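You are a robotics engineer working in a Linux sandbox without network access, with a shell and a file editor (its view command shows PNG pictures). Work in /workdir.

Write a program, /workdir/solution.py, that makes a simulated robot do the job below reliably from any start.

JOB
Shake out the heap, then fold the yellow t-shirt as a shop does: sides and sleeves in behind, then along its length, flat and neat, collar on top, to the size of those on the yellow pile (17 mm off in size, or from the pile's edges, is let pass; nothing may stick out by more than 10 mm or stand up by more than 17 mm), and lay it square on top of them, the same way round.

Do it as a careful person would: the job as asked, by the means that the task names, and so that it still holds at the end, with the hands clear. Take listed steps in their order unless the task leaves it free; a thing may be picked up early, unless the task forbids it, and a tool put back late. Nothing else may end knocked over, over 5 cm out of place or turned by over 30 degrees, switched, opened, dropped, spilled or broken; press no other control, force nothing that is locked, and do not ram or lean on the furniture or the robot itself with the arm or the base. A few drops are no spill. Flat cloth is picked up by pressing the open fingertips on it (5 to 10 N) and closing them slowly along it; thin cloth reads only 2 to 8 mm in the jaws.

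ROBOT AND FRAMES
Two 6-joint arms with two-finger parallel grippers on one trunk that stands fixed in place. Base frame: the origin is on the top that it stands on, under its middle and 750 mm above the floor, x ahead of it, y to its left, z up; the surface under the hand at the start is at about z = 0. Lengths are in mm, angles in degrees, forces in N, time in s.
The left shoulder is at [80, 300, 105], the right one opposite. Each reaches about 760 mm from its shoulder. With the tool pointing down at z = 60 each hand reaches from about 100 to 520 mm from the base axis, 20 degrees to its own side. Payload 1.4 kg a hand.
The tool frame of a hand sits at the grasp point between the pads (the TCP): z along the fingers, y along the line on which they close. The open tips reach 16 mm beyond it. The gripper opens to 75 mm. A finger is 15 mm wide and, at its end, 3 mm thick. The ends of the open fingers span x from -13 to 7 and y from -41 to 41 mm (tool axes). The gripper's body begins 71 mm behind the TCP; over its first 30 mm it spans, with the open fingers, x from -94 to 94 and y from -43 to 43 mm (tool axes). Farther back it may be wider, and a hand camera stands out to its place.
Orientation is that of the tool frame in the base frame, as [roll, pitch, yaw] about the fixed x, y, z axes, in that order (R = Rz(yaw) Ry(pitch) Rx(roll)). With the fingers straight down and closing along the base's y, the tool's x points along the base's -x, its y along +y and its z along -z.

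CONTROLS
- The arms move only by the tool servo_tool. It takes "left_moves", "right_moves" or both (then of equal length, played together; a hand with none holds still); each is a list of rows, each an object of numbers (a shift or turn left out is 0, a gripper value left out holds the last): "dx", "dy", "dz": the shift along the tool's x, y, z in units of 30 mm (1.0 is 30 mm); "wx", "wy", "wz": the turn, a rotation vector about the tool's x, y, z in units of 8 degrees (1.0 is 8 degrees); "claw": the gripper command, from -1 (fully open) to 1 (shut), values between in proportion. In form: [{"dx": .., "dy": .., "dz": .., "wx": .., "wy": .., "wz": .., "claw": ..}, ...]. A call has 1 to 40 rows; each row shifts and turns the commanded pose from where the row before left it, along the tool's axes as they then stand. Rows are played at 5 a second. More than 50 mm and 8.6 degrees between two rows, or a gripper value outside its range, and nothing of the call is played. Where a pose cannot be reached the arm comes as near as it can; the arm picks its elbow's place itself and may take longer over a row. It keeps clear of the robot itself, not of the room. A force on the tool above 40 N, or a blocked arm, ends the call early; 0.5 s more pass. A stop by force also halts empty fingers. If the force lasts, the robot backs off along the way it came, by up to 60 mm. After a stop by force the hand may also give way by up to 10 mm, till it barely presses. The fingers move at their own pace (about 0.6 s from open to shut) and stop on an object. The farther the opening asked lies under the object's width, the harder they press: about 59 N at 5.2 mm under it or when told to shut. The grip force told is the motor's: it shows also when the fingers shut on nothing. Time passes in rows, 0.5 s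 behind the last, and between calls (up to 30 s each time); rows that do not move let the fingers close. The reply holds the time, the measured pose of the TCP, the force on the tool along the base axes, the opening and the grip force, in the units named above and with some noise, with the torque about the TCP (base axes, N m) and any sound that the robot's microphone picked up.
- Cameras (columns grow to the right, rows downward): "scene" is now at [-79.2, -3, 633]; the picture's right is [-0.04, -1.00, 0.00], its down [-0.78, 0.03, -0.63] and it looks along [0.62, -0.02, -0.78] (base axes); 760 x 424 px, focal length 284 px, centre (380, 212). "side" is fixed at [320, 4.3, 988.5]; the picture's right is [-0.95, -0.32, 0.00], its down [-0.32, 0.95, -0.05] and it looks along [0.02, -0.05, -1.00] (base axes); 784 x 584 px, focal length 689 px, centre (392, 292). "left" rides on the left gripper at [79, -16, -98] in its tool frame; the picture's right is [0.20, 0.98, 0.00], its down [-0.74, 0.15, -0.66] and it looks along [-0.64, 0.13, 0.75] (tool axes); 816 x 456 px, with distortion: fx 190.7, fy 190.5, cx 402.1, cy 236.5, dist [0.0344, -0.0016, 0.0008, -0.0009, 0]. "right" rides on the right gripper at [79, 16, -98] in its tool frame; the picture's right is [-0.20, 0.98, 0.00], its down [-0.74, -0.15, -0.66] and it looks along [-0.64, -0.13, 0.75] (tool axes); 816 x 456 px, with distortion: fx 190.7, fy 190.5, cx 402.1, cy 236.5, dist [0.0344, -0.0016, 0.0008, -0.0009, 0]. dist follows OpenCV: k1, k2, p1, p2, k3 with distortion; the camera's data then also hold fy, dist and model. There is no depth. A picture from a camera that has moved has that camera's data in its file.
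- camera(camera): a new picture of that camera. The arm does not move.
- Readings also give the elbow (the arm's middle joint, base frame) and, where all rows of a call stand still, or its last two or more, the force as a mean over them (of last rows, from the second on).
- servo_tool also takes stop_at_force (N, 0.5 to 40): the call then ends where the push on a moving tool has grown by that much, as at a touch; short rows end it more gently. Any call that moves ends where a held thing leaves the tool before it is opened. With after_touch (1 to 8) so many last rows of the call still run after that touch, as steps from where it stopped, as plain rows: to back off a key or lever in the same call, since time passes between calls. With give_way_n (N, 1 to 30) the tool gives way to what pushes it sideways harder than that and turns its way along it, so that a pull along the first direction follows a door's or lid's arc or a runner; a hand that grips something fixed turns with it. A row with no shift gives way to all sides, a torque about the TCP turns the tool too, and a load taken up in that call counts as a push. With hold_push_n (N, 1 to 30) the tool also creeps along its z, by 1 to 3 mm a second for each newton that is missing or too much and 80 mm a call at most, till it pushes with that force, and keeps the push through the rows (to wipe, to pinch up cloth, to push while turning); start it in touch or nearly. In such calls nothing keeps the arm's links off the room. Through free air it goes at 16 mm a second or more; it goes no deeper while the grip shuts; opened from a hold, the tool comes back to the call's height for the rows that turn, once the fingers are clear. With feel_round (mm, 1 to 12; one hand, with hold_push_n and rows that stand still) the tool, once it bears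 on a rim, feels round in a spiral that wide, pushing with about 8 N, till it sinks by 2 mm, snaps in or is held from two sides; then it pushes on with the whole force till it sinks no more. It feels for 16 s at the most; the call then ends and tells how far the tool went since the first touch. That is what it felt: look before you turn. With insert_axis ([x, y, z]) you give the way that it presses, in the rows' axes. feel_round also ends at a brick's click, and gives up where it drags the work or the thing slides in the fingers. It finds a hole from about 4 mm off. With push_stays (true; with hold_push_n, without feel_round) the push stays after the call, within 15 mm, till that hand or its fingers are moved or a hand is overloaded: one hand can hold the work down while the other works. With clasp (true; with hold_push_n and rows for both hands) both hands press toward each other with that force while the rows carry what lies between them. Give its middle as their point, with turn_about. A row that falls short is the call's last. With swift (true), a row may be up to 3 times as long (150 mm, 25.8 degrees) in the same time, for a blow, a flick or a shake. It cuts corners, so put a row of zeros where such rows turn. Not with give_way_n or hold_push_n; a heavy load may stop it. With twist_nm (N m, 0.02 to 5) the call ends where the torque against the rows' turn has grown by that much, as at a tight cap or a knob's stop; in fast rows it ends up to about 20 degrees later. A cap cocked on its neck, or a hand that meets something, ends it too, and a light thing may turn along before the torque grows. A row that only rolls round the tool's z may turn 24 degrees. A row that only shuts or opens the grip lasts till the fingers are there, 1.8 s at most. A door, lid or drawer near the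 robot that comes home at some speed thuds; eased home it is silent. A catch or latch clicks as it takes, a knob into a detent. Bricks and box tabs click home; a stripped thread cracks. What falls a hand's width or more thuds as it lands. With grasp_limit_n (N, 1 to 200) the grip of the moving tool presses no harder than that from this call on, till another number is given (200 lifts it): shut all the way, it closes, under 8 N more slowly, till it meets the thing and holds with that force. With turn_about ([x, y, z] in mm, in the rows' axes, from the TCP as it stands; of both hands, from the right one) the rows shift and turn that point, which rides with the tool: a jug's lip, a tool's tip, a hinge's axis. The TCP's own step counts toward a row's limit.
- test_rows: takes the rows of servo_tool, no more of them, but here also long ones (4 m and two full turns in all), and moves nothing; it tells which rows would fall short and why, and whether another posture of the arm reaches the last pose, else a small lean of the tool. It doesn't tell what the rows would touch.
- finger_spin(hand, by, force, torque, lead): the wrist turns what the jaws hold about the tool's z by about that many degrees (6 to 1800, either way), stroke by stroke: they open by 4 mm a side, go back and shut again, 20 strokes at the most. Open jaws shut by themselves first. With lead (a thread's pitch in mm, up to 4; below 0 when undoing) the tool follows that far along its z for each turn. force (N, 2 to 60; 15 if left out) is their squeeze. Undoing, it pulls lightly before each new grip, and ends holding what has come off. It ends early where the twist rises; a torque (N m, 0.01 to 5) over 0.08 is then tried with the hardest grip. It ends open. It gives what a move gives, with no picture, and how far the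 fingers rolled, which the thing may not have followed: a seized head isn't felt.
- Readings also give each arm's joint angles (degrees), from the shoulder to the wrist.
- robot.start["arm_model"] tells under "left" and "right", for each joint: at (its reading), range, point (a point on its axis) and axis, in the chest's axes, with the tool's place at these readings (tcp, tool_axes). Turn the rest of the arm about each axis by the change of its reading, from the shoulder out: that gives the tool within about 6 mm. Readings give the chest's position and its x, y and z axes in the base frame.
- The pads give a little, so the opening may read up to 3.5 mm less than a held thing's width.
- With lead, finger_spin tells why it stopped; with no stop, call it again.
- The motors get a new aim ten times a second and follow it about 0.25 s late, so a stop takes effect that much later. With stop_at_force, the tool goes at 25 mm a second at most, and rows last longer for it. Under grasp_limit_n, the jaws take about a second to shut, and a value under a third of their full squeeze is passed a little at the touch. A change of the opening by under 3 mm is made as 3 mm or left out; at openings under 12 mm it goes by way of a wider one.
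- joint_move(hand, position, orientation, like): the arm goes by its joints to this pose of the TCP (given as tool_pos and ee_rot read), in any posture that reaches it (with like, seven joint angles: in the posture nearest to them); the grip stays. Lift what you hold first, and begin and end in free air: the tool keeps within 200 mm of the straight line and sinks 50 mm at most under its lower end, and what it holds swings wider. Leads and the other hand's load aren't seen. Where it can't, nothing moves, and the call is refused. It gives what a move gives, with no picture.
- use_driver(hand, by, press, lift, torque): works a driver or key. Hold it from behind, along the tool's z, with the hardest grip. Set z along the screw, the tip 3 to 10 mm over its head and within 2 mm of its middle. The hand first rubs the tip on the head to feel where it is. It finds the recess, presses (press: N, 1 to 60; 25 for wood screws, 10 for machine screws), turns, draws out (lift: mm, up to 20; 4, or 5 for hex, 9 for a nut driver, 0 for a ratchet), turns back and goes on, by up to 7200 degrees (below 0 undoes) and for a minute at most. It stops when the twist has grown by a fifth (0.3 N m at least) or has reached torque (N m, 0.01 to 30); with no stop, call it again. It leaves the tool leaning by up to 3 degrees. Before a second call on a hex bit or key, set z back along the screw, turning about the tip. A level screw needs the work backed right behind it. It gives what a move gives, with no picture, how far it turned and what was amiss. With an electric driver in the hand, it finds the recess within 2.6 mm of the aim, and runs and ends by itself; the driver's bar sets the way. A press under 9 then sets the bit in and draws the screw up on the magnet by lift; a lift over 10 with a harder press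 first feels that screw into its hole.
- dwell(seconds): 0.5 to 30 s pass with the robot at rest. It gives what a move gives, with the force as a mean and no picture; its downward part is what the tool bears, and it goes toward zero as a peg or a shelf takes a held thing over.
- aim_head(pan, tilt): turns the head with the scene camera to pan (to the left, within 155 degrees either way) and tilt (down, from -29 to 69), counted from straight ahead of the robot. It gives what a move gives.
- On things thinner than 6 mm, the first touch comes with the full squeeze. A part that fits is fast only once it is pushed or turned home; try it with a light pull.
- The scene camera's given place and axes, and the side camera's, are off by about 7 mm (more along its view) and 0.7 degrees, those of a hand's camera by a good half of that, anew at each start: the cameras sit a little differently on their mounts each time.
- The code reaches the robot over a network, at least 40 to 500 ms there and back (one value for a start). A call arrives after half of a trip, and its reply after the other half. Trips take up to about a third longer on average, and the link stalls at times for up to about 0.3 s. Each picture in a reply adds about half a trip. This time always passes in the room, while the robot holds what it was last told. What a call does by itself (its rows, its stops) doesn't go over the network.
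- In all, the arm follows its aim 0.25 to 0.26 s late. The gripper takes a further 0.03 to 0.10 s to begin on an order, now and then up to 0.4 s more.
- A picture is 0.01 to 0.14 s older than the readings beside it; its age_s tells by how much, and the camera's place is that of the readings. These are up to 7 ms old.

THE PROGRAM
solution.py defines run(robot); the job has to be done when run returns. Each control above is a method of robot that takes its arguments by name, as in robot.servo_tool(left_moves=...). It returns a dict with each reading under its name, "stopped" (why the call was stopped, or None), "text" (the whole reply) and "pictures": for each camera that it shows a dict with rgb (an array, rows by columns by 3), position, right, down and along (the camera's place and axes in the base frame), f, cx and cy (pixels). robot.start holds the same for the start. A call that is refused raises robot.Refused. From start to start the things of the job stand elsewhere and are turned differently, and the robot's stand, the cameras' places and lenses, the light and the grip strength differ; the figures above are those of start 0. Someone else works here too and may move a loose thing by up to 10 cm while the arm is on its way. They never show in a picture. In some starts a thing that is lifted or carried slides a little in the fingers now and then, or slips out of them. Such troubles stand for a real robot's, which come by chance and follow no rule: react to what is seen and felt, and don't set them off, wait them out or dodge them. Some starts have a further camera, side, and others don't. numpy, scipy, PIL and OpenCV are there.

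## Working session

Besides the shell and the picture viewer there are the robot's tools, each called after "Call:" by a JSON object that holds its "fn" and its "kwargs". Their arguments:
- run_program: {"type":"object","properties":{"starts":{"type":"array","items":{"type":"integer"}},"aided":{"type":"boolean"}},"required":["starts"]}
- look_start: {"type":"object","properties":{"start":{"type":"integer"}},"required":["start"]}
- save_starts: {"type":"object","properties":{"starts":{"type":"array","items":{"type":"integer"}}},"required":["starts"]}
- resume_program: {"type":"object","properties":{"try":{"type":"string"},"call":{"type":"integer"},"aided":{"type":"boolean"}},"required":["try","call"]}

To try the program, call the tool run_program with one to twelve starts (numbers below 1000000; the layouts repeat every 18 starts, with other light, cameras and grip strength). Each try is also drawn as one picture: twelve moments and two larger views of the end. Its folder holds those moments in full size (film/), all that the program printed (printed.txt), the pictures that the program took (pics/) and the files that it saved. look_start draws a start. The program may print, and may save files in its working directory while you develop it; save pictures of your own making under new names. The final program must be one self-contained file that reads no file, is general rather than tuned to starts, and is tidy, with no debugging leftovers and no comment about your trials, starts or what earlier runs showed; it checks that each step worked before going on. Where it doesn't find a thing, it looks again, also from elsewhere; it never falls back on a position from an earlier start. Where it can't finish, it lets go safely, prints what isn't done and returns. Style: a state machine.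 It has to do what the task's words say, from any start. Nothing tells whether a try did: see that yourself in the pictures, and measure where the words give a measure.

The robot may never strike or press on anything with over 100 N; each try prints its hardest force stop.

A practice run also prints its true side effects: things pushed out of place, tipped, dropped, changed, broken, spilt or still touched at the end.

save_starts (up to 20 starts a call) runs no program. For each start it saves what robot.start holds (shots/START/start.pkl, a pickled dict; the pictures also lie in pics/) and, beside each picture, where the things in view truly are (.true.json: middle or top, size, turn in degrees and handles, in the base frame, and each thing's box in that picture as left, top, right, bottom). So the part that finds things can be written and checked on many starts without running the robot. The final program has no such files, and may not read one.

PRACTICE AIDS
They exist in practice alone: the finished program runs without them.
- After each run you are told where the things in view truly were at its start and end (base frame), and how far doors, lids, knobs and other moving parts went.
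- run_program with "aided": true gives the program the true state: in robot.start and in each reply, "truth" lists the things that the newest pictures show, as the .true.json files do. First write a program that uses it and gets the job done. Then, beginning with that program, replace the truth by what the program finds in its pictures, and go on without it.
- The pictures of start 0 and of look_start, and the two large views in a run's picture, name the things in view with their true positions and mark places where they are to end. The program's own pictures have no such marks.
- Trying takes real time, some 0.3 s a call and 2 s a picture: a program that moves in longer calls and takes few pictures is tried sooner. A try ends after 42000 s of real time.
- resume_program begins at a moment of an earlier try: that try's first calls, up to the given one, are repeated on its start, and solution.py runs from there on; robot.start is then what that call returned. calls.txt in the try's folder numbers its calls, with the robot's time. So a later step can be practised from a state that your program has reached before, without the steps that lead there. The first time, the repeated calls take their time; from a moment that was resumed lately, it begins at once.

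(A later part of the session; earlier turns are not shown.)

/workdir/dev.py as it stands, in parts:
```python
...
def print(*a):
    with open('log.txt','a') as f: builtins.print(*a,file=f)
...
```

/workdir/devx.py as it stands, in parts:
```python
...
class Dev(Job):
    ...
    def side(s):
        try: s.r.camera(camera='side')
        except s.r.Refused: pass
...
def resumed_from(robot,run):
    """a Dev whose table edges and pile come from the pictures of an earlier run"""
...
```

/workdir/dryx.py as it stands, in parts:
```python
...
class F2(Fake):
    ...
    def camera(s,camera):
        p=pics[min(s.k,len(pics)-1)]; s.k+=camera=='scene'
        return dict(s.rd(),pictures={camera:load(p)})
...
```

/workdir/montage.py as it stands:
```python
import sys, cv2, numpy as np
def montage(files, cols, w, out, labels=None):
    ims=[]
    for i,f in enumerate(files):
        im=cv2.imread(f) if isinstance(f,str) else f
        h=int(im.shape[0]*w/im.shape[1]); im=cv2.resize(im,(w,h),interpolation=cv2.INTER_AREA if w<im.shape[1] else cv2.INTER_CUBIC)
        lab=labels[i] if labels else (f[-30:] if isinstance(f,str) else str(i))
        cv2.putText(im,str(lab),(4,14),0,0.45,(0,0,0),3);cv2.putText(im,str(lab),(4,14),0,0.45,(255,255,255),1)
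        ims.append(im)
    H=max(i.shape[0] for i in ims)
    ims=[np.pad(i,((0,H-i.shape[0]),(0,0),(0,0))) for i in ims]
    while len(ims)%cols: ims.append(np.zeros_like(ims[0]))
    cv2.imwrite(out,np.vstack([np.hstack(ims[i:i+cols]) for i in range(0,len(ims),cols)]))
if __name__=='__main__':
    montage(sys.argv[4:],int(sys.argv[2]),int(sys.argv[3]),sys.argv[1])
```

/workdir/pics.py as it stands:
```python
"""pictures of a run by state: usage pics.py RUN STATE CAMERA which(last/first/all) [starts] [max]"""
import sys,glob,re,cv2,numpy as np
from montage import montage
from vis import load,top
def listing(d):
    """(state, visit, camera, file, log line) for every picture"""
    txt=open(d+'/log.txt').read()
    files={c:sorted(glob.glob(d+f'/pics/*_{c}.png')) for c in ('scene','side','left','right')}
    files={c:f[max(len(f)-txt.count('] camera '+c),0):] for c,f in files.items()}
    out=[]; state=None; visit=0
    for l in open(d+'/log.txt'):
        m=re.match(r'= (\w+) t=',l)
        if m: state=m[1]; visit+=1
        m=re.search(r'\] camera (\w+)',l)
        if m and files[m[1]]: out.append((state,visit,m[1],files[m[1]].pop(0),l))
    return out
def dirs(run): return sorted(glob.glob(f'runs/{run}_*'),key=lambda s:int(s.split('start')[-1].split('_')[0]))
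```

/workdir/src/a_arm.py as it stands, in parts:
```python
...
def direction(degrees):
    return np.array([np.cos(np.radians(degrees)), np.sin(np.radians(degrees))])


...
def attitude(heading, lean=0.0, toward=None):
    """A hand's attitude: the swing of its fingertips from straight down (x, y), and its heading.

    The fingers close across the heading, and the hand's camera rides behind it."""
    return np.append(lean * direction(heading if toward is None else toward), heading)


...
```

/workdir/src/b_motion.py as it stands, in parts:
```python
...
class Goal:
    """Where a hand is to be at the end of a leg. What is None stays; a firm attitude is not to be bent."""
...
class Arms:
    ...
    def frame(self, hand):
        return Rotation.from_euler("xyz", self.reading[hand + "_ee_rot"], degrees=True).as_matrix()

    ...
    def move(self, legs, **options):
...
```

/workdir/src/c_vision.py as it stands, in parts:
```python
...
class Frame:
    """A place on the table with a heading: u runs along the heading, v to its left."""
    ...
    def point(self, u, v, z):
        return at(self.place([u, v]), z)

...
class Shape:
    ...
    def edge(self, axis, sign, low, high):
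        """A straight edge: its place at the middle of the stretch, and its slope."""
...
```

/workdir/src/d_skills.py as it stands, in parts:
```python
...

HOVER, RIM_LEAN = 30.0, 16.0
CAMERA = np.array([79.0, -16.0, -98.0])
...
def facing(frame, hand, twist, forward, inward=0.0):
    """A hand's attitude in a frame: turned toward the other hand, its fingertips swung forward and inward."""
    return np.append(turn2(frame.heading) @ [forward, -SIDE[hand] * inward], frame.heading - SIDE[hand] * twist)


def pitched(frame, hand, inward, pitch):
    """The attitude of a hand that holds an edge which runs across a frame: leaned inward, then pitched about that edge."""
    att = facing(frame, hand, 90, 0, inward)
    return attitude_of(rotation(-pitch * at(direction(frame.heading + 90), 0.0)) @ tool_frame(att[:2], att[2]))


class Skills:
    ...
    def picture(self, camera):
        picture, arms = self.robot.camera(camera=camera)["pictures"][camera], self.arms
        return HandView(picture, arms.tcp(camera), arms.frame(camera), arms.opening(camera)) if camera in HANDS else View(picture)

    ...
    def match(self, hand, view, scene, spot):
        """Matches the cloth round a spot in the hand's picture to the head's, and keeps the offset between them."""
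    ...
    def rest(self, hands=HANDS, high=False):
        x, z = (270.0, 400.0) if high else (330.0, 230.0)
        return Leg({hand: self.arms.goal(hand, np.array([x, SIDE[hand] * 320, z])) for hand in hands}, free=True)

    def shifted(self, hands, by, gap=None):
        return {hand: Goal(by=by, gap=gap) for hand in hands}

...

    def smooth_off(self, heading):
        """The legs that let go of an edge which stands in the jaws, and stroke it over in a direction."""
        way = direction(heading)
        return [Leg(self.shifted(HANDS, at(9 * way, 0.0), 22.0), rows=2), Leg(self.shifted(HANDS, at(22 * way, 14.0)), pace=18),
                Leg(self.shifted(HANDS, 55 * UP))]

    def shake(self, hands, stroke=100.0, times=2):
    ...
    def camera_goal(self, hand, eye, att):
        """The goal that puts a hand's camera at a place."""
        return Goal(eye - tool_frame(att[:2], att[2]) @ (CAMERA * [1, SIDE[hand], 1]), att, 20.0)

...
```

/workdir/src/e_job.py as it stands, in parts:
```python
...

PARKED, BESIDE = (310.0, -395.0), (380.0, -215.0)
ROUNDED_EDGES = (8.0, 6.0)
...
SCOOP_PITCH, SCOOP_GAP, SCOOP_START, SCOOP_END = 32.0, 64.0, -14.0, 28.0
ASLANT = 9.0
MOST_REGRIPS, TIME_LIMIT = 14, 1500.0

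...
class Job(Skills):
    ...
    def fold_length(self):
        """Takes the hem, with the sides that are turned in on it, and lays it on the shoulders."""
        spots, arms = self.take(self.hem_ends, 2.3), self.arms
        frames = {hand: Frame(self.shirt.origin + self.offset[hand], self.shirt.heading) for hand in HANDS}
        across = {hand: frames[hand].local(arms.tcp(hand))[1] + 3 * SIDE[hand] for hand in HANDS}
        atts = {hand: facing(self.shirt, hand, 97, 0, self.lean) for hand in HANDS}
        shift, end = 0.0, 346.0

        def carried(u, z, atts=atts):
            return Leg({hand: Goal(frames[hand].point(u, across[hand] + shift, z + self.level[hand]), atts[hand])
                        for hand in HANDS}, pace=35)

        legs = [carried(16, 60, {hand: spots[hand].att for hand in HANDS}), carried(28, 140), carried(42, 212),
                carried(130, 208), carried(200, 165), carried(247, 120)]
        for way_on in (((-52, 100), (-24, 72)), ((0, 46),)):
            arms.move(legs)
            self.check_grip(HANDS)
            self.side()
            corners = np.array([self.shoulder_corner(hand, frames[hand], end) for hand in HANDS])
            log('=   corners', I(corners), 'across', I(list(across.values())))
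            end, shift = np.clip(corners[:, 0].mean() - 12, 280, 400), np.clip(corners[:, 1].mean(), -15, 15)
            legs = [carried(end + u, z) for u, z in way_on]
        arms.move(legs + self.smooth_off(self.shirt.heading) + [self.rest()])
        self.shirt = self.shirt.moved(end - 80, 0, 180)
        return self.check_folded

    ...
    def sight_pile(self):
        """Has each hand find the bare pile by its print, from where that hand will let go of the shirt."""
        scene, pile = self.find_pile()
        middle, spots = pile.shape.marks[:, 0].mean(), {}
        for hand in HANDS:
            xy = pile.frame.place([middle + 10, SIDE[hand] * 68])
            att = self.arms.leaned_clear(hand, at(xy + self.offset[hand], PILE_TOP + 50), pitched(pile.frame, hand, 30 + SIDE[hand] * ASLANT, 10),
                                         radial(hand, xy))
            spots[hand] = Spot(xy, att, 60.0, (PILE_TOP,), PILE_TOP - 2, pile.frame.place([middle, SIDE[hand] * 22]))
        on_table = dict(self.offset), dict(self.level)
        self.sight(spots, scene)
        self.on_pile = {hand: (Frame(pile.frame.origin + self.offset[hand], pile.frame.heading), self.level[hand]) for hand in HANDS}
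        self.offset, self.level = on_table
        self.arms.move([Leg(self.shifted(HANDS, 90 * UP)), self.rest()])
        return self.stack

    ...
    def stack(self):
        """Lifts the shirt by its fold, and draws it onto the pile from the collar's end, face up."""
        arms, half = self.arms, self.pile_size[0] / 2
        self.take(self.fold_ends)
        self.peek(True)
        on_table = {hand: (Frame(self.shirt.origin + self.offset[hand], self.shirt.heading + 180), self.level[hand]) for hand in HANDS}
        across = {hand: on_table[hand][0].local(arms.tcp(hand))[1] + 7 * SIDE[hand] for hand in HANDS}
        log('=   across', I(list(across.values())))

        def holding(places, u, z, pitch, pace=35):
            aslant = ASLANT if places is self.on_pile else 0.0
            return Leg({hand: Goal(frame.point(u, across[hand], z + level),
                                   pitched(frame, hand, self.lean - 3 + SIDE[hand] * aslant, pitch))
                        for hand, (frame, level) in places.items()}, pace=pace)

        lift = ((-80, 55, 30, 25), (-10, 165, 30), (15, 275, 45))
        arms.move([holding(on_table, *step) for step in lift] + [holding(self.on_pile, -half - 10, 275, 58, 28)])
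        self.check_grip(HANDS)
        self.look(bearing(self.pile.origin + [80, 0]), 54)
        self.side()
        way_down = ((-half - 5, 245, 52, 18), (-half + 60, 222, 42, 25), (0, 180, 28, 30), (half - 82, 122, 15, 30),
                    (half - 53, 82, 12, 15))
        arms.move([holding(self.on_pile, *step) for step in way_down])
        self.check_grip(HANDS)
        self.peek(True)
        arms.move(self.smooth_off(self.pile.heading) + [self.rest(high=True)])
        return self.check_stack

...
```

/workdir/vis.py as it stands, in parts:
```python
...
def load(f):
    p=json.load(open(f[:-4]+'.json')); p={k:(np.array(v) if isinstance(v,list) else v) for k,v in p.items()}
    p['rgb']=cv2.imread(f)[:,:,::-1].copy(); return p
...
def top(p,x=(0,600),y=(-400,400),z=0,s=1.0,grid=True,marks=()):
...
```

View /workdir/v/a.png

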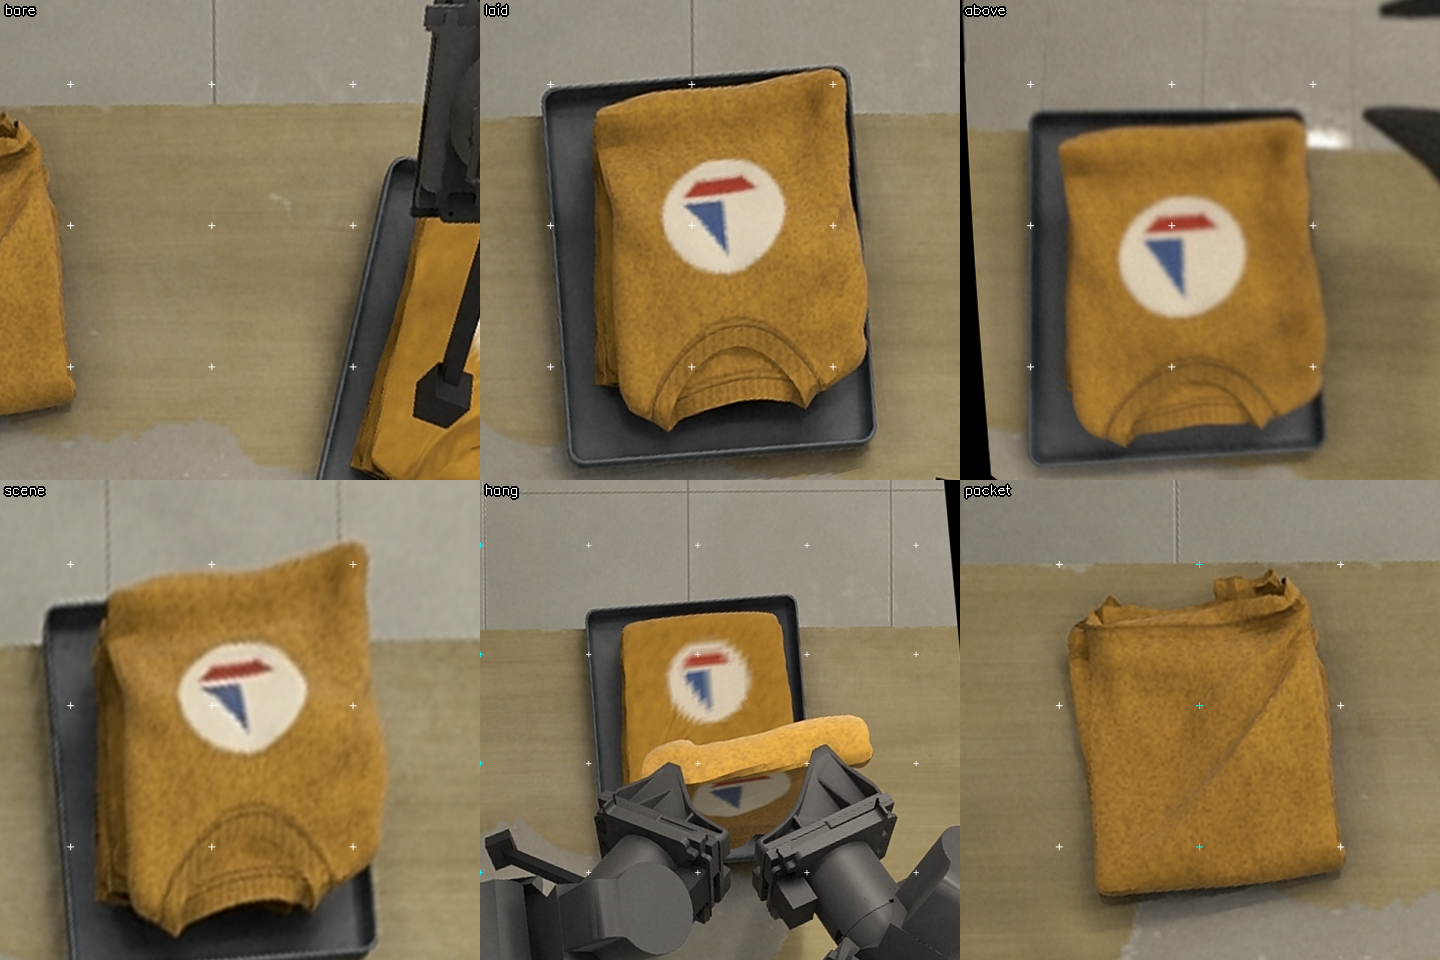

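```bash
cd /workdir && cat /tmp/r4.py; sed -n 1,60p dry2.py
```

```text
exec(open('/workdir/dry2.py').read().split("if __name__")[0])
import fake
class Floor(Fake):
    floor=14.
    def rd(s):
        d=super().rd()
        for h in s.p:
            f=s.floor[h] if isinstance(s.floor,dict) else s.floor
            d[h+'_tool_pos'][2]=max(d[h+'_tool_pos'][2],f)
        return d
Fake=Floor
def prep(j):
    j.side=lambda:None; j.peek=lambda *a:None; j.look=lambda *a:None; j.picture=lambda *a:None; j.match=lambda *a:0
    pr=j.press
    def press(spots):
        j.robot.floor={h:spots[h].touch if h in spots else 0 for h in HANDS}; g=pr(spots); j.robot.floor=0; return g
    j.press=press
    mv=j.arms.move
    def move(legs,**k): mv(legs,**k); notes.append(str([I(j.arms.att[h]) for h in HANDS]).replace(' ',''))
    if VERB: j.arms.move=move
VERB=0
if __name__=='__main__':
 for hx,hy,off in ((120,12,((3,-20),(0,-10))),(120,0,((0,0),(0,0))),(112,-10,((-12,-8),(-10,8))),(135,0,((5,10),(5,-10)))):
    j=job(); prep(j); j.pile=Frame((380,-232),1); j.pile_size=np.array([227,187.]); j.shirt=Frame((hx,hy),1)
    j.offset={h:np.array(o,float) for h,o in zip(HANDS,off)}
    globals()['Spread']=lambda sc,f,h:D(frame=f,length=430,half=88,shape=D(edge=lambda ax,sg,*k:[82*sg if ax else 0]))
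    def take(f,*a):
        sp=f(None); j.pinch(sp,None); return sp
    j.take=take; j.shoulder_corner=lambda h,f,g:np.array([358,92*SIDE[h]])
    show('len',j,j.fold_length)
    j.find_pile=lambda:(None,D(frame=j.pile,shape=D(marks=np.array([[45,0]]))))
    j.offset={h:np.array(o,float) for h,o in zip(HANDS,off)}
    show('sight',j,j.sight_pile)
    j.shirt=Frame((hx+272,5),181)
    g=globals(); g['Folded']=lambda sc,f,h:D(frame=f); g['lying']=lambda *a:D(edge=lambda ax,sg,*k:[88*sg if ax else -108])
    j.take=lambda f,*a:j.pinch(f(None),None)
    show('stack',j,j.stack)
 j=job(); prep(j); j.arms.gap=dict(left=0.,right=0.); j.arms.move([j.along_hem(420,146,490,82)]); j.half_span=146; show('spread',j,j.spread)
import sys,os; sys.path.insert(0,'/workdir')
from fake import Fake
os.makedirs('/tmp/f_start0',exist_ok=True); os.chdir('/tmp/f_start0'); open('log.txt','w')
exec(open('/workdir/devx.py').read())
plan=Arms.plan; notes=[]
def plan2(s,legs,start=None):
    out=plan(s,legs,start)
    if out[2]>0.45:
        o=f'STRAIN {out[2]:.2f}'
        for h,t in out[0].items():
            fr=tool_frame(t[:,3:5],t[:,5]); sl,B=solve_arm(h,t[:,:3],fr); st=s.strain(h,t[:,:3],fr); k=st.argmax()
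            if st[k]>0.4: o+=f' [{h} {k}/{len(t)} {I(t[k,:6])} slack {sl[k]:.0f} body {body_gap(h,B)[k]:.0f}]'
        notes.append(o)
    return out
Arms.plan=plan2
class D:
    def __init__(s,**k): s.__dict__.update(k)
    def tip(s,*a): return s.t
    def extent(s,a): return s.t[1],0
def job():
    r=Fake((396,297,113),(398,-297,119),40); j=Job(r); j.pile=Frame((310,-395)); j.pile_size=np.array([224,186.])
    j.edges=[(direction(a),o) for a,o in ((0,555),(90,425),(180,200),(-90,900))]; j.arms.walls=j.edges[1:3]
    j.match=lambda *a:None; j.look_at_shirt=lambda *a:None; j.arms.move([j.rest()]); return j
def show(name,j,f):
    t=j.arms.reading['t']
    try: f()
    except Trouble as e: notes.append('TROUBLE '+str(e))
    print(name,f"{j.arms.reading['t']-t:.1f}s",*notes); notes.clear()
def tip_take(j,dx=0,dy=0):
    def take(f):
        h=OTHER[j.holder]; side=SIDE[j.holder]
        j.pinch(j.spots(j.work,{h:(282+dx,side*(14+dy),side*51)},42.),None)
    return take
if __name__=='__main__':
  for L in (200,260,320,420,520):
    for v in (0,):
        j=job(); j.holder='left'; j.holds_end=True; j.arms.move([Leg({'left':Goal(np.array([300,50,30.]),attitude(-40),0.)},free=True)])
        j.look_at_hanging=lambda h:D(t=(v,550-L)); j.take=tip_take(j,20,30); show(f'hang {L} {v}',j,j.hang)
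        if L>220:
            j.tauten=lambda *a:j.arms.move([j.abreast(400,230,490)]) or 230; show('  stretch',j,j.stretch); show('  trade',j,j.trade); show('  stretch',j,j.stretch)
  for half,tilt,dep in ((240,0,215),(225,4,260),(150,0,420),(165,30,390),(165,-30,330),(220,0,340),(220,20,400),(190,-24,300)):
    j=job(); j.arms.move([j.abreast(400,half,490)]); j.half_span=half; j.drape=D(tilt=tilt); j.look_at_hanging=lambda h:D(tilt=0,middle=-2*tilt,depth=dep)
    show(f'lay {half} {tilt} {dep}',j,j.lay_lower_edge)
  j=job(); j.arms.gap=dict(left=0.,right=0.); j.arms.move([j.along_hem(420,146,490,82)]); j.half_span=146; show('turn',j,j.turn_over)
  for fr in (Frame((303,-30),78),Frame((285,-30),90),Frame((303,-30),65),Frame((285,0),0),Frame((285,30),20),Frame((115,0),0)):
    j=job(); sp=j.spots(fr,{h:(0,SIDE[h]*142,-90*SIDE[h]) for h in HANDS},34.)
    j.take=lambda f:j.pinch(sp,None); j.half_span=142; j.look_at_hanging=lambda h:D(depths=lambda:[0],print_depth=lambda:None)
    show(f'take {I(fr.origin)} {fr.heading} {[I(s.att) for s in sp.values()]}',j,j.take_hem)
    j.holder='left'; j.look_at_hanging=lambda h:D(t=(0,100)); j.take=tip_take(j); show('  trade',j,j.trade)
```

```bash
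cd /workdir && python - <<'E'
s=open('src/d_skills.py').read()
s=s.replace('''def pitched(frame, hand, inward, pitch):
    """The attitude of a hand that holds an edge which runs across a frame: leaned inward, then pitched about that edge."""
    att = facing(frame, hand, 90, 0, inward)
''','''def pitched(frame, hand, inward, pitch):
    """The attitude of a hand that holds an edge which runs across a frame: leaned inward, then pitched about that edge.

    Both hands also lean toward the tray's side, which gives the left one reach and lifts the right one's camera."""
    att = facing(frame, hand, 90, 0, inward + SIDE[hand] * ASLANT)
''')
s=s.replace("HOVER, RIM_LEAN = 30.0, 16.0","HOVER, RIM_LEAN, ASLANT = 30.0, 16.0, 10.0")
s=s.replace('''    def smooth_off(self, heading):
        """The legs that let go of an edge which stands in the jaws, and stroke it over in a direction."""
        way = direction(heading)
        return [Leg(self.shifted(HANDS, at(9 * way, 0.0), 22.0), rows=2), Leg(self.shifted(HANDS, at(22 * way, 14.0)), pace=18),
                Leg(self.shifted(HANDS, 55 * UP))]
''','''    def smooth_off(self, heading, stroke=22.0, rise=14.0):
        """The legs that let go of an edge which stands in the jaws, and stroke it over in a direction."""
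        way = direction(heading)
        return [Leg(self.shifted(HANDS, at(9 * way, 0.0), 22.0), rows=2),
                Leg(self.shifted(HANDS, at(stroke * way, rise)), pace=16), Leg(self.shifted(HANDS, 55 * UP))]
''')
open('src/d_skills.py','w').write(s)
s=open('src/e_job.py').read()
s=s.replace("ASLANT = 9.0\n","")
s=s.replace("pitched(pile.frame, hand, 30 + SIDE[hand] * ASLANT, 10)","pitched(pile.frame, hand, 30, 10)")
s=s.replace('''            aslant = ASLANT if places is self.on_pile else 0.0
            return Leg({hand: Goal(frame.point(u, across[hand], z + level),
                                   pitched(frame, hand, self.lean - 3 + SIDE[hand] * aslant, pitch))
''','''            return Leg({hand: Goal(frame.point(u, across[hand], z + level), pitched(frame, hand, self.lean, pitch))
''')
s=s.replace("[1] + 7 * SIDE[hand] for hand in HANDS}\n        log('=   across'","[1] + 3 * SIDE[hand] for hand in HANDS}\n        log('=   across'")
s=s.replace("self.smooth_off(self.pile.heading) +","self.smooth_off(self.pile.heading, 42, 3) +")
s=s.replace("(380.0, -215.0)","(392.0, -215.0)")
open('src/e_job.py','w').write(s)
E
sed -i 's/Frame((380,-232),1)/Frame((392,-225),1)/' /tmp/r4.py; python /tmp/r4.py
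```

```text
len 16.6s STRAIN 0.55 [left 30/31 [132, 54, 49, -11, -35, -107] slack 33 body 46]
sight 8.3s
stack 19.2s
len 16.6s
sight 8.3s
stack 19.0s
len 17.8s STRAIN 1.11 STRAIN 1.11 STRAIN 1.11 STRAIN 1.11 STRAIN 0.90 [left 4/5 [109, 44, 9, -11, -35, -107] slack 26 body 8] [right 4/5 [113, -64, 10, -11, 39, 109] slack 19 body 4] STRAIN 0.77 [left 0/4 [109, 44, 9, -11, -35, -107] slack 26 body 8] [right 0/4 [113, -64, 10, -11, 39, 109] slack 19 body 4]
sight 9.3s
stack 19.2s
len 16.2s STRAIN 0.58 [left 28/29 [149, 72, 49, -11, -35, -107] slack 33 body 57]
sight 8.3s
stack 19.0s
spread 10.4s
```

Call:
{"fn": "resume_program", "kwargs": {"try": "056_start153", "call": 121, "aided": true}}

```text
start 153: the program ran to its end; ended at 350 s after 57 calls; force stops 0; side effects: rs tray was pushed out of place; picture: runs/059_start153/film.png
truly, at the start (base frame, mm): yellow t-shirt middle [366.0, -91.0, 33.0], its own corners (two of the hem, then the upper outer ends) [[386.0, -76.0, 1.0], [365.0, -124.0, 2.0], [380.0, -182.0, 1.0], [329.0, -33.0, 1.0]], the middle of its top edge [362.0, -118.0, 69.0], 18% lying open; folded yellow t-shirt middle [294.0, -420.0, 35.0], turned 78.0 degrees; folded yellow t-shirt middle [295.0, -410.0, 14.0], turned 76.0 degrees; stock tray middle [294.0, -417.0, 11.0], turned 77.0 degrees
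truly, at the end (base frame, mm): yellow t-shirt middle [415.0, -235.0, 61.0], its own corners (two of the hem, then the upper outer ends) [[332.0, -311.0, 49.0], [323.0, -214.0, 55.0], [386.0, -285.0, 77.0], [376.0, -292.0, 66.0]], the middle of its top edge [307.0, -235.0, 47.0], 26% lying open; folded yellow t-shirt middle [398.0, -226.0, 35.0], turned 95.0 degrees; folded yellow t-shirt middle [394.0, -223.0, 14.0], turned 93.0 degrees
```

```bash
cd /workdir && sed -n '/= sight_pile/,$p' runs/059_start153/log.txt | cut -c1-220 | grep -v "camera left\|camera right\|aim_head"; cat > stackv.py <<'E'
import glob,cv2,sys
sys.path.insert(0,'.')
from montage import montage
from vis import *
P=glob.glob('runs/%s*'%sys.argv[1])[0]+'/pics/'
f=lambda c:sorted(glob.glob(P+'*_%s.png'%c))
sc=f('scene'); sd=f('side'); l=f('left'); r=f('right')
crop=lambda p,x,y,w,h: cv2.imread(p)[y:y+h,x:x+w]
ims=[top(load(sd[-1]),(220,560),(-390,-50),66,0.7),top(load(r[-1]),(220,560),(-390,-50),66,0.7),crop(sc[-1],270,100,220,220),crop(l[-1],230,0,340,200),crop(l[-2],200,0,420,250),crop(r[-2],200,0,420,250)]
montage(ims,3,480,'v/a.png',['side','above','scene','level','left held','right held'])
E
python stackv.py 059
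```

```text
= sight_pile t=280.0 #18
 #19 [30s t=281.7]    | l1 [270,322,399] e[0,2,-1] a[62,6,5] F[0,-1,-1] g75.0/0 | r1 [269,-320,402] e[-1,0,2] a[62,-6,-5] F[0,-2,-1] g15.5/0
 #21 [31s t=] camera scene  [[484,-33,18],[449,29,4],[379,-59,14],[405,-50,21]] n[463,12,2] open 0.25 top 44.0
 #22 [34s t=287.4]    | l15 [450,-133,93] e[0,2,2] a[12,-39,-89] F[2,-2,2] g60.1/0 | r15 [458,-308,88] e[-2,0,3] a[8,21,97] F[1,0,2] g59.8/0
    match left [434, -147] offset [1, 27] level -5 moved 21
    match right [446, -282] offset [2, -12] level -11 moved 19
 #25 [38s t=290.7]    | l7 [436,-120,49] e[0,0,12] a[12,-39,-89] F[0,0,3] g60.1/0 | r7 [446,-297,54] e[-1,-3,14] a[8,21,97] F[1,0,9] g59.8/0
    match left [434, -147] offset [13, 6] level -17 moved 24
    match right [446, -282] offset [4, -5] level -13 moved 8
 #26 [43s t=294.6]    | l15 [329,321,228] e[-1,1,-2] a[26,2,4] F[0,-1,-1] g60.1/0 | r15 [328,-319,230] e[-2,1,0] a[26,-2,-4] F[1,1,-3] g59.8/0
= stack t=294.6 #26
 #28 [44s t=] camera scene  [[484,-33,18],[449,29,4],[379,-59,14],[405,-50,21]] n[463,12,2] open 0.25 top 44.0
=   fold end [-107, 67]
=   fold end [-110, -67]
 #29 [47s t=300.6]    | l15 [277,63,58] e[-1,-1,1] a[32,-39,-94] F[-1,-1,2] g63.0/0 | r15 [290,-99,56] e[-2,0,3] a[27,26,104] F[1,-1,1] g62.9/0
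    match left [262, 52] offset [10, 16] level -5 moved 8
    match right [277, -81] offset [4, -18] level -10 moved 10
 #32 [50s t=303.2]    | l4 [269,68,21] e[-2,0,1] a[32,-39,-94] F[0,0,2] g63.0/0 | r4 [278,-99,18] e[-3,0,2] a[27,26,104] F[-1,-2,4] g62.9/0
 #33 [51s t=304.3]    | l1 [269,68,20] e[-2,0,7] a[32,-39,-94] F[-6,8,13] g62.9/0 | r1 [279,-99,18] e[-3,0,8] a[27,26,104] F[-3,-3,8] g62.7/0
    match left [262, 52] offset [13, 6] level -13 moved 11
    match right [277, -81] offset [4, -12] level -16 moved 6
 #34 [52s t=305.4]    | l1 [268,69,29] e[-4,1,-3] a[32,-39,-94] F[0,0,-2] g63.0/0 | r1 [277,-102,27] e[-4,-2,-2] a[27,26,104] F[-1,-2,-2] g62.9/0
 #35 [53s t=307.0]    | l4 [272,58,20] e[-2,0,8] a[32,-39,-94] F[-10,10,19] g62.9/0 | r4 [280,-93,18] e[-2,0,8] a[27,26,104] F[-4,-3,11] g62.7/0
 #36 [153s t=314.5]    | l7 [292,55,15] e[1,-5,7] a[28,-35,-94] F[0,0,2] g6.6/23 | r7 [297,-88,11] e[-1,4,5] a[27,26,104] F[-1,1,2] g6.7/19
 #37 [160s t=] camera side  [[486,-35,12],[450,29,4],[381,-60,15],[405,-50,23]] n[465,12,2] open 0.24 top 41.0
 #38 [169s t=] camera scene  [[486,-35,12],[450,29,4],[381,-60,15],[405,-50,23]] n[465,12,2] open 0.24 top 41.0
=   across [65, -67]
 #41 [251s t=321.3]    | l20 [275,-159,255] e[-2,0,-2] a[50,-43,-108] F[0,6,-4] g6.4/22 | r20 [277,-300,257] e[-3,1,-5] a[53,29,107] F[1,3,-3] g6.4/18
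 #43 [278s t=] camera scene  [[305,-307,90],[293,-219,89],[286,-294,161],[304,-295,143]] n[265,-243,71] open 0.1 top 281.0
 #44 [284s t=] camera side  [[306,-307,90],[293,-219,89],[287,-294,161],[305,-295,143]] n[266,-243,71] open 0.1 top 281.0
 #45 [342s t=327.9]    | l15 [458,-147,71] e[-3,-4,6] a[13,-40,-89] F[-5,5,-2] g6.4/22 | r15 [461,-283,73] e[-4,2,3] a[10,22,97] F[-4,1,0] g6.2/16
 #46 [346s t=] camera side  [[329,-309,49],[312,-216,56],[368,-286,75],[371,-293,64]] n[283,-235,48] open 0.24 top 91.0
 #47 [353s t=] camera scene  [[329,-309,49],[312,-217,56],[368,-286,75],[371,-293,64]] n[283,-235,48] open 0.24 top 91.0
 #50 [410s t=335.0]    | l20 [271,321,399] e[1,1,-1] a[62,6,5] F[0,-2,-2] g22.4/0 | r20 [270,-320,400] e[0,0,0] a[62,-6,-5] F[1,2,-2] g21.8/0
= check_stack t=335.0 #50
 #51 [411s t=] camera side  [[332,-311,49],[323,-214,55],[386,-285,77],[376,-292,66]] n[307,-235,47] open 0.26 top 90.0
 #52 [411s t=] camera scene  [[332,-311,49],[323,-214,55],[386,-285,77],[376,-292,66]] n[307,-235,47] open 0.26 top 90.0
 #53 [414s t=339.2]    | r12 [433,-272,282] e[-4,-2,-1] a[29,16,-85] F[-4,1,-3] g21.8/0
 #55 [419s t=345.8]    | l25 [328,-92,129] e[-3,-1,2] a[38,-59,-57] F[1,1,3] g19.5/0 | r25 [268,-321,402] e[-2,-1,2] a[62,-6,-5] F[0,0,2] g21.8/0
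 #57 [422s t=350.1]    | l13 [269,321,400] e[-1,1,0] a[57,5,5] F[1,-2,-2] g19.5/0
= return_tray t=350.1 #57
= STOP
= END t=350.1 real 422
```

View /workdir/v/a.png

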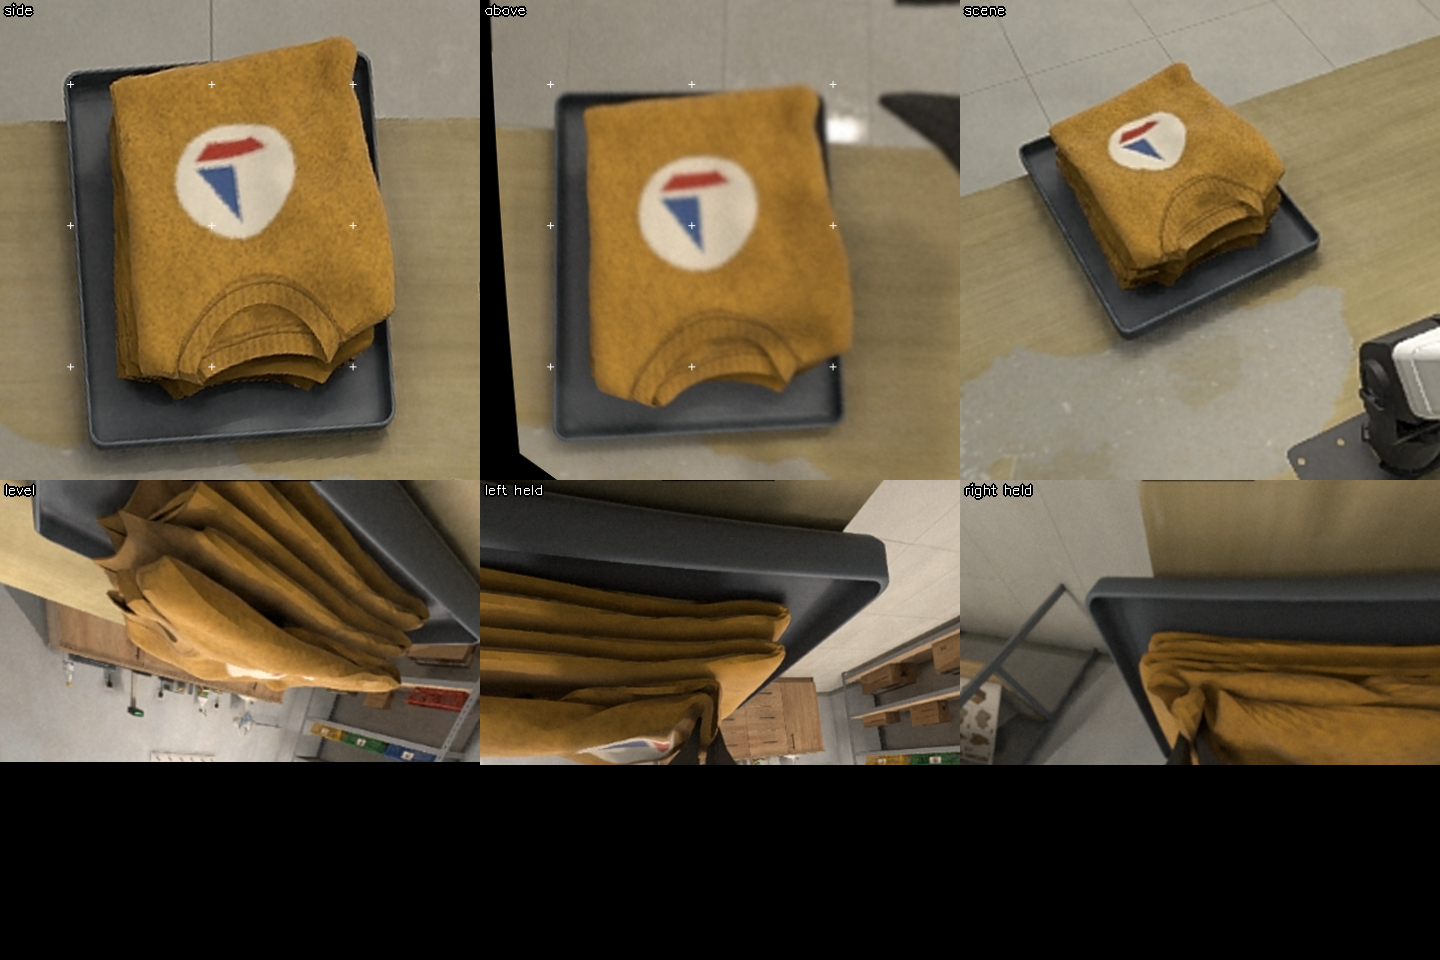

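```bash
cd /workdir && python - <<'E'
import glob,re
for d in sorted(glob.glob('runs/05*'))+sorted(glob.glob('runs/04[6-9]*')):
    try: t=open(d+'/log.txt').read()
    except: continue
    out=[]; st=None; seen=False
    for l in t.split('\n'):
        m=re.match(r'= (\w+) t=',l)
        if m: st=m[1]; seen=False
        m=re.search(r'camera (scene|side)\s+(\[\[.*\]\]) n.* top ([\d.]+)',l)
        if m and not seen and st in('check_spread','fold_side','fold_length','check_folded','check_stack'):
            c=eval(m[2]); out.append(f'{st[-6:]} {float(m[3]):.0f} {[p[2] for p in c]}'.replace(', ',',')); seen=True
    if any('length' in o for o in out): print(d[5:],' | '.join(out[-5:]))
E
```

```text
052_start139 length 40 [14,11,9,21] | folded 47 [15,21,9,14] | _stack 86 [68,56,70,55]
053_start139 spread 21 [2,10,8,1] | d_side 21 [2,10,8,1] | d_side 27 [3,15,15,1] | length 37 [16,15,11,14] | folded 45 [4,10,10,9]
055_start144 d_side 30 [9,2,1,5] | d_side 29 [9,2,1,4] | d_side 34 [10,32,19,4] | length 49 [48,32,15,9] | folded 46 [15,4,11,9]
055_start145 d_side 22 [2,3,5,10] | d_side 24 [2,17,15,10] | length 40 [11,17,18,32] | folded 54 [27,15,18,26] | _stack 85 [21,25,46,47]
055_start146 spread 26 [2,4,23,7] | d_side 26 [2,4,23,7] | d_side 44 [2,14,15,8] | length 39 [30,14,20,31] | folded 49 [4,7,5,15]
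055_start147 d_side 53 [51,18,1,25] | d_side 49 [35,13,39,25] | length 48 [16,11,39,21] | length 59 [28,16,24,16] | length 59 [28,16,24,16]
055_start148 d_side 33 [2,1,19,1] | d_side 42 [2,30,17,1] | length 42 [28,30,15,22] | folded 57 [14,6,12,17] | _stack 94 [51,59,69,72]
055_start149 d_side 18 [2,4,-15,-24] | d_side 25 [7,21,1,-24] | length 50 [17,18,-5,19] | folded 42 [4,4,11,23] | _stack 88 [21,49,50,55]
055_start150 d_side 37 [9,3,3,1] | d_side 37 [9,15,9,1] | length 45 [33,15,9,15] | folded 54 [6,27,9,11] | _stack 92 [47,15,58,66]
055_start151 d_side 16 [2,13,-19,-18] | d_side 52 [4,20,25,-23] | length 52 [20,20,25,7] | folded 44 [11,4,15,2] | _stack 92 [7,50,56,32]
055_start152 spread 21 [3,2,1,15] | d_side 21 [3,2,1,15] | d_side 35 [7,21,14,15] | length 33 [32,21,14,13] | folded 48 [9,18,13,13]
055_start153 spread 24 [8,12,2,-5] | d_side 24 [8,12,2,-5] | d_side 36 [9,17,36,-6] | length 39 [21,20,33,24] | folded 62 [21,10,23,21]
055_start154 d_side 35 [28,7,1,14] | d_side 48 [26,24,12,14] | length 47 [15,23,13,16] | length 47 [15,23,13,16] | folded 57 [1,37,12,6]
055_start155 spread 26 [2,12,1,21] | d_side 26 [2,12,1,21] | d_side 40 [2,13,27,21] | length 34 [14,13,21,10] | folded 45 [9,12,16,5]
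056_start153 spread 25 [10,13,10,1] | d_side 25 [10,13,10,1] | d_side 30 [9,25,24,1] | length 43 [34,25,15,43] | folded 44 [18,4,14,21]
046_start126 d_side 33 [3,4,1,1] | d_side 33 [2,21,17,1] | length 36 [20,22,17,15] | folded 49 [37,36,18,11] | _stack 90 [47,64,53,65]
046_start127 d_side 23 [3,7,2,3] | d_side 36 [2,16,20,3] | length 48 [25,16,20,18] | folded 41 [-13,-8,11,15] | _stack 89 [39,47,64,72]
046_start132 d_side 31 [2,7,1,1] | d_side 37 [2,15,20,1] | length 52 [26,15,19,29] | folded 48 [11,11,19,15] | _stack 88 [52,60,59,55]
046_start139 d_side 34 [2,12,1,6] | d_side 36 [2,11,14,6] | length 48 [20,10,16,23] | length 48 [20,10,16,23] | length 48 [20,10,16,23]
049_start139 d_side 20 [4,9,9,1] | d_side 42 [4,17,13,1] | length 40 [14,11,9,21] | folded 38 [13,7,9,15] | _stack 82 [44,56,65,58]
```

```bash
cd /workdir && python - <<'E'
import glob,cv2,sys
sys.path.insert(0,'.')
from montage import montage
from vis import *
from pics import listing
L=listing('runs/056_start153')
sd=[f for s,v,c,f,l in L if c=='side']; 
sc=[f for s,v,c,f,l in L if c=='scene']
l=[f for s,v,c,f,l in L if c=='left']; r=[f for s,v,c,f,l in L if c=='right']
crop=lambda p,x,y,w,h: cv2.imread(p)[y:y+h,x:x+w]
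a=top(load(sd[0]),(90,550),(-230,260),10,0.9); b=top(load(sd[1]),(90,550),(-230,260),15,0.9); c=top(load(sc[2]),(90,550),(-230,260),15,0.9)
montage([a,c,b,crop(l[3],180,0,460,300),crop(r[3],180,0,460,300),crop(r[4],180,0,460,300)],3,500,'v/a.png',['spread','one side','strip','left over','right over','right near'])
E
```

```text
(no output)
```

View /workdir/v/a.png

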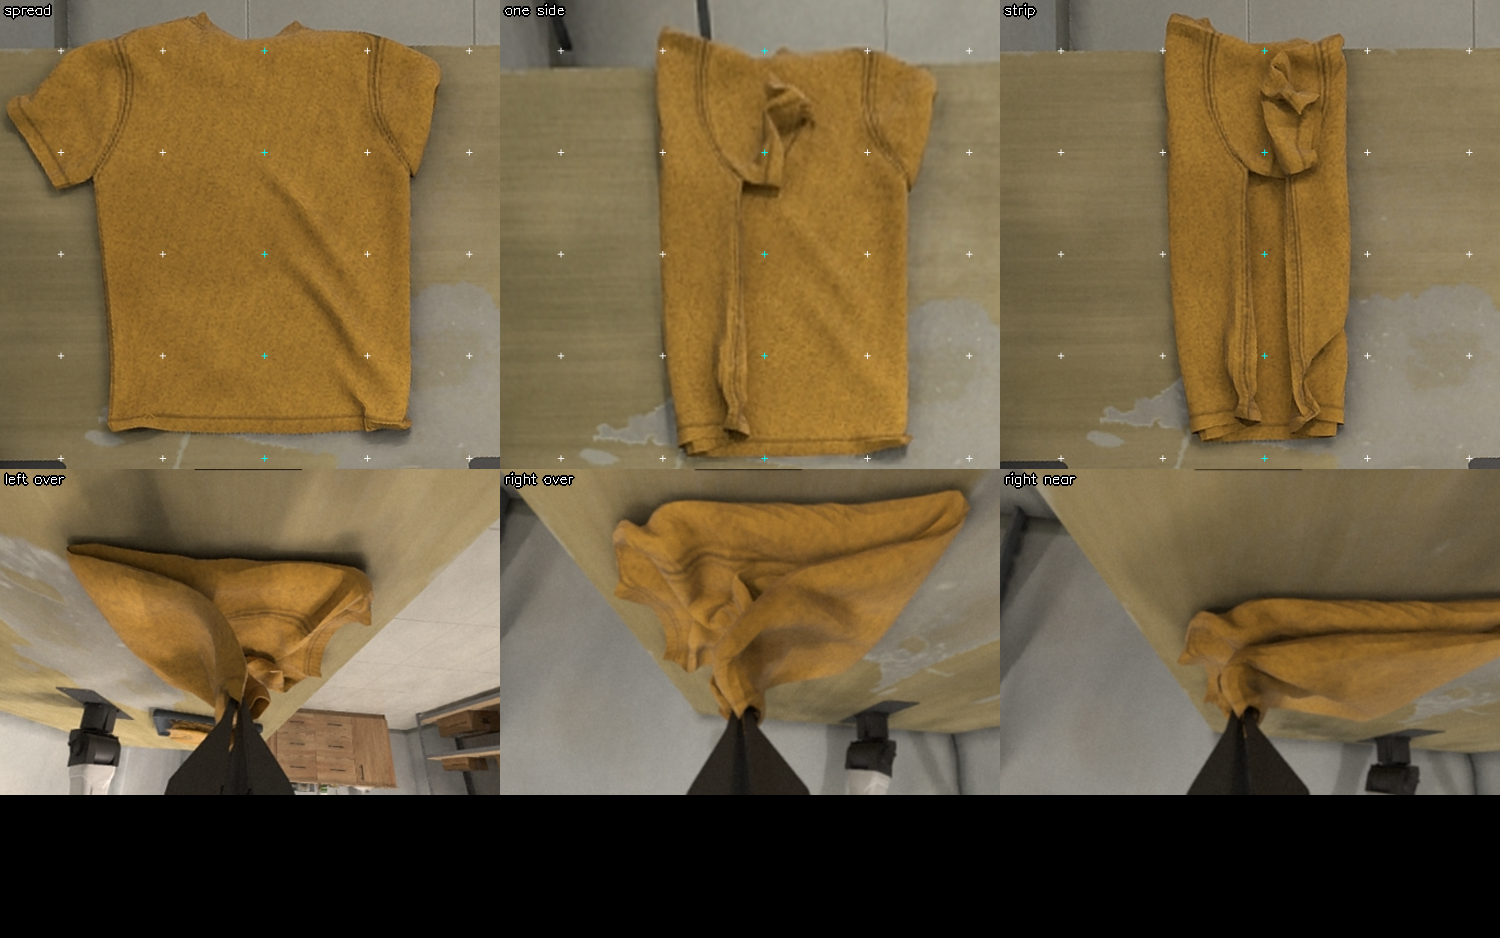

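```bash
cd /workdir && cat > solution.py <<'E'
exec(open('/workdir/devx.py').read())
@guarded
def run(robot):
    j=resumed_from(robot,'055_start153'); a=j.arms; f=Frame((372,1),8); j.side()
    def level():
        a.move([j.rest(['right'])])
        g=j.camera_goal('left',np.array([365,250,70.]),attitude(-90,62))
        a.move([Leg({'left':Goal(g.pos+90*UP,g.att,20.)}),Leg({'left':g})]); j.picture('left'); a.move([Leg(j.shifted(['left'],90*UP)),j.rest(['left'])])
    level()
    for u in (45,85,5,-45):
        legs=[]
        for v in (-50,50,0) :
            att=facing(f,'right',30,10,10)
            p=f.point(u,v-8,0)
            legs+=[Leg({'right':Goal(p+70*UP,att,40.)}),Leg({'right':Goal(p+2*UP,att)},pace=22),Leg({'right':Goal(p+70*UP,att)})]
        a.move(legs); j.side()
    level(); j.side()
E
```

```text
(no output)
```

Call:
{"fn": "resume_program", "kwargs": {"try": "056_start153", "call": 121, "aided": true}}

```text
start 153: the program ran to its end; ended at 304 s after 18 calls; force stops 0; side effects: none; picture: runs/060_start153/film.png
truly, at the start (base frame, mm): yellow t-shirt middle [366.0, -91.0, 33.0], its own corners (two of the hem, then the upper outer ends) [[386.0, -76.0, 1.0], [365.0, -124.0, 2.0], [380.0, -182.0, 1.0], [329.0, -33.0, 1.0]], the middle of its top edge [362.0, -118.0, 69.0], 18% lying open; folded yellow t-shirt middle [294.0, -420.0, 35.0], turned 78.0 degrees; folded yellow t-shirt middle [295.0, -410.0, 14.0], turned 76.0 degrees; stock tray middle [294.0, -417.0, 11.0], turned 77.0 degrees
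truly, at the end (base frame, mm): yellow t-shirt middle [368.0, -9.0, 12.0], its own corners (two of the hem, then the upper outer ends) [[489.0, -31.0, 4.0], [452.0, 30.0, 4.0], [381.0, -56.0, 11.0], [410.0, -47.0, 18.0]], the middle of its top edge [464.0, 14.0, 2.0], 25% lying open; folded yellow t-shirt middle [294.0, -420.0, 35.0], turned 78.0 degrees; folded yellow t-shirt middle [295.0, -410.0, 14.0], turned 76.0 degrees; stock tray middle [294.0, -417.0, 11.0], turned 77.0 degrees
```

```bash
cd /workdir && cut -c1-200 runs/060_start153/log.txt; python - <<'E'
import glob,cv2,sys
sys.path.insert(0,'.')
from montage import montage
from vis import *
from pics import listing
L=listing('runs/060_start153')
sd=[f for s,v,c,f,l in L if c=='side']; l=[f for s,v,c,f,l in L if c=='left']
crop=lambda p,x,y,w,h: cv2.imread(p)[y:y+h,x:x+w]
montage([top(load(sd[0]),(230,520),(-160,160),20,0.5),top(load(sd[-1]),(230,520),(-160,160),20,0.5),crop(l[0],220,0,380,200),crop(l[1],220,0,380,200)],2,640,'v/a.png',['before','after','before','after'])
E
```

```text
edges [(1, 505.804729599143), (91, 429.30711816622227), (-179, 263.98490232222986), (-89, 895.6439849264167)] pile [292, -414] -11 [227.5 185.6]
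 #1 [1s t=] camera side  [[484,-33,18],[449,29,4],[379,-59,14],[405,-50,21]] n[463,12,2] open 0.25 top 44.0
 #2 [3s t=257.1]    | r1 [328,-321,231] e[-2,-1,1] a[26,-2,-4] F[-1,-1,1] g74.6/0
 #3 [5s t=260.9]    | l15 [380,128,95] e[-1,1,1] a[0,-62,-90] F[1,0,2] g19.6/0
 #4 [6s t=] camera left 
 #5 [9s t=265.3]    | l15 [328,320,230] e[-2,0,0] a[26,2,4] F[0,0,1] g19.6/0
 #6 [53s t=272.4]    | r31 [415,-3,68] e[-3,-2,-2] a[9,11,38] F[-6,-5,-2] g39.9/0
 #7 [54s t=] camera side  [[486,-32,4],[450,28,4],[380,-59,14],[406,-48,20]] n[463,12,2] open 0.25 top 40.0
 #8 [89s t=278.7]    | r25 [454,5,69] e[-4,0,-1] a[10,13,38] F[8,5,2] g39.9/0
 #9 [90s t=] camera side  [[488,-31,4],[451,28,4],[380,-59,14],[406,-48,20]] n[463,13,2] open 0.25 top 40.0
 #10 [135s t=285.2]    | r26 [375,-8,67] e[-3,-2,-3] a[9,11,38] F[-1,0,-2] g39.9/0
 #11 [136s t=] camera side  [[489,-31,4],[451,29,4],[380,-57,12],[410,-47,17]] n[464,13,2] open 0.25 top 35.0
 #12 [178s t=291.8]    | r25 [326,-14,67] e[-2,-1,-3] a[9,11,38] F[0,1,-2] g39.9/0
 #13 [179s t=] camera side  [[489,-31,4],[452,30,4],[381,-56,11],[410,-47,18]] n[464,14,2] open 0.25 top 32.0
 #14 [181s t=294.7]    | r8 [328,-320,229] e[-2,0,-1] a[26,-2,-4] F[0,1,-2] g39.9/0
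 #15 [184s t=298.6]    | l15 [381,128,95] e[0,1,1] a[0,-62,-90] F[1,2,2] g19.6/0
 #16 [185s t=] camera left 
 #17 [187s t=302.9]    | l15 [329,320,229] e[-1,0,-1] a[26,2,4] F[1,-1,0] g19.6/0
 #18 [188s t=] camera side  [[489,-31,4],[452,30,4],[381,-56,11],[410,-47,18]] n[464,14,2] open 0.25 top 32.0
```

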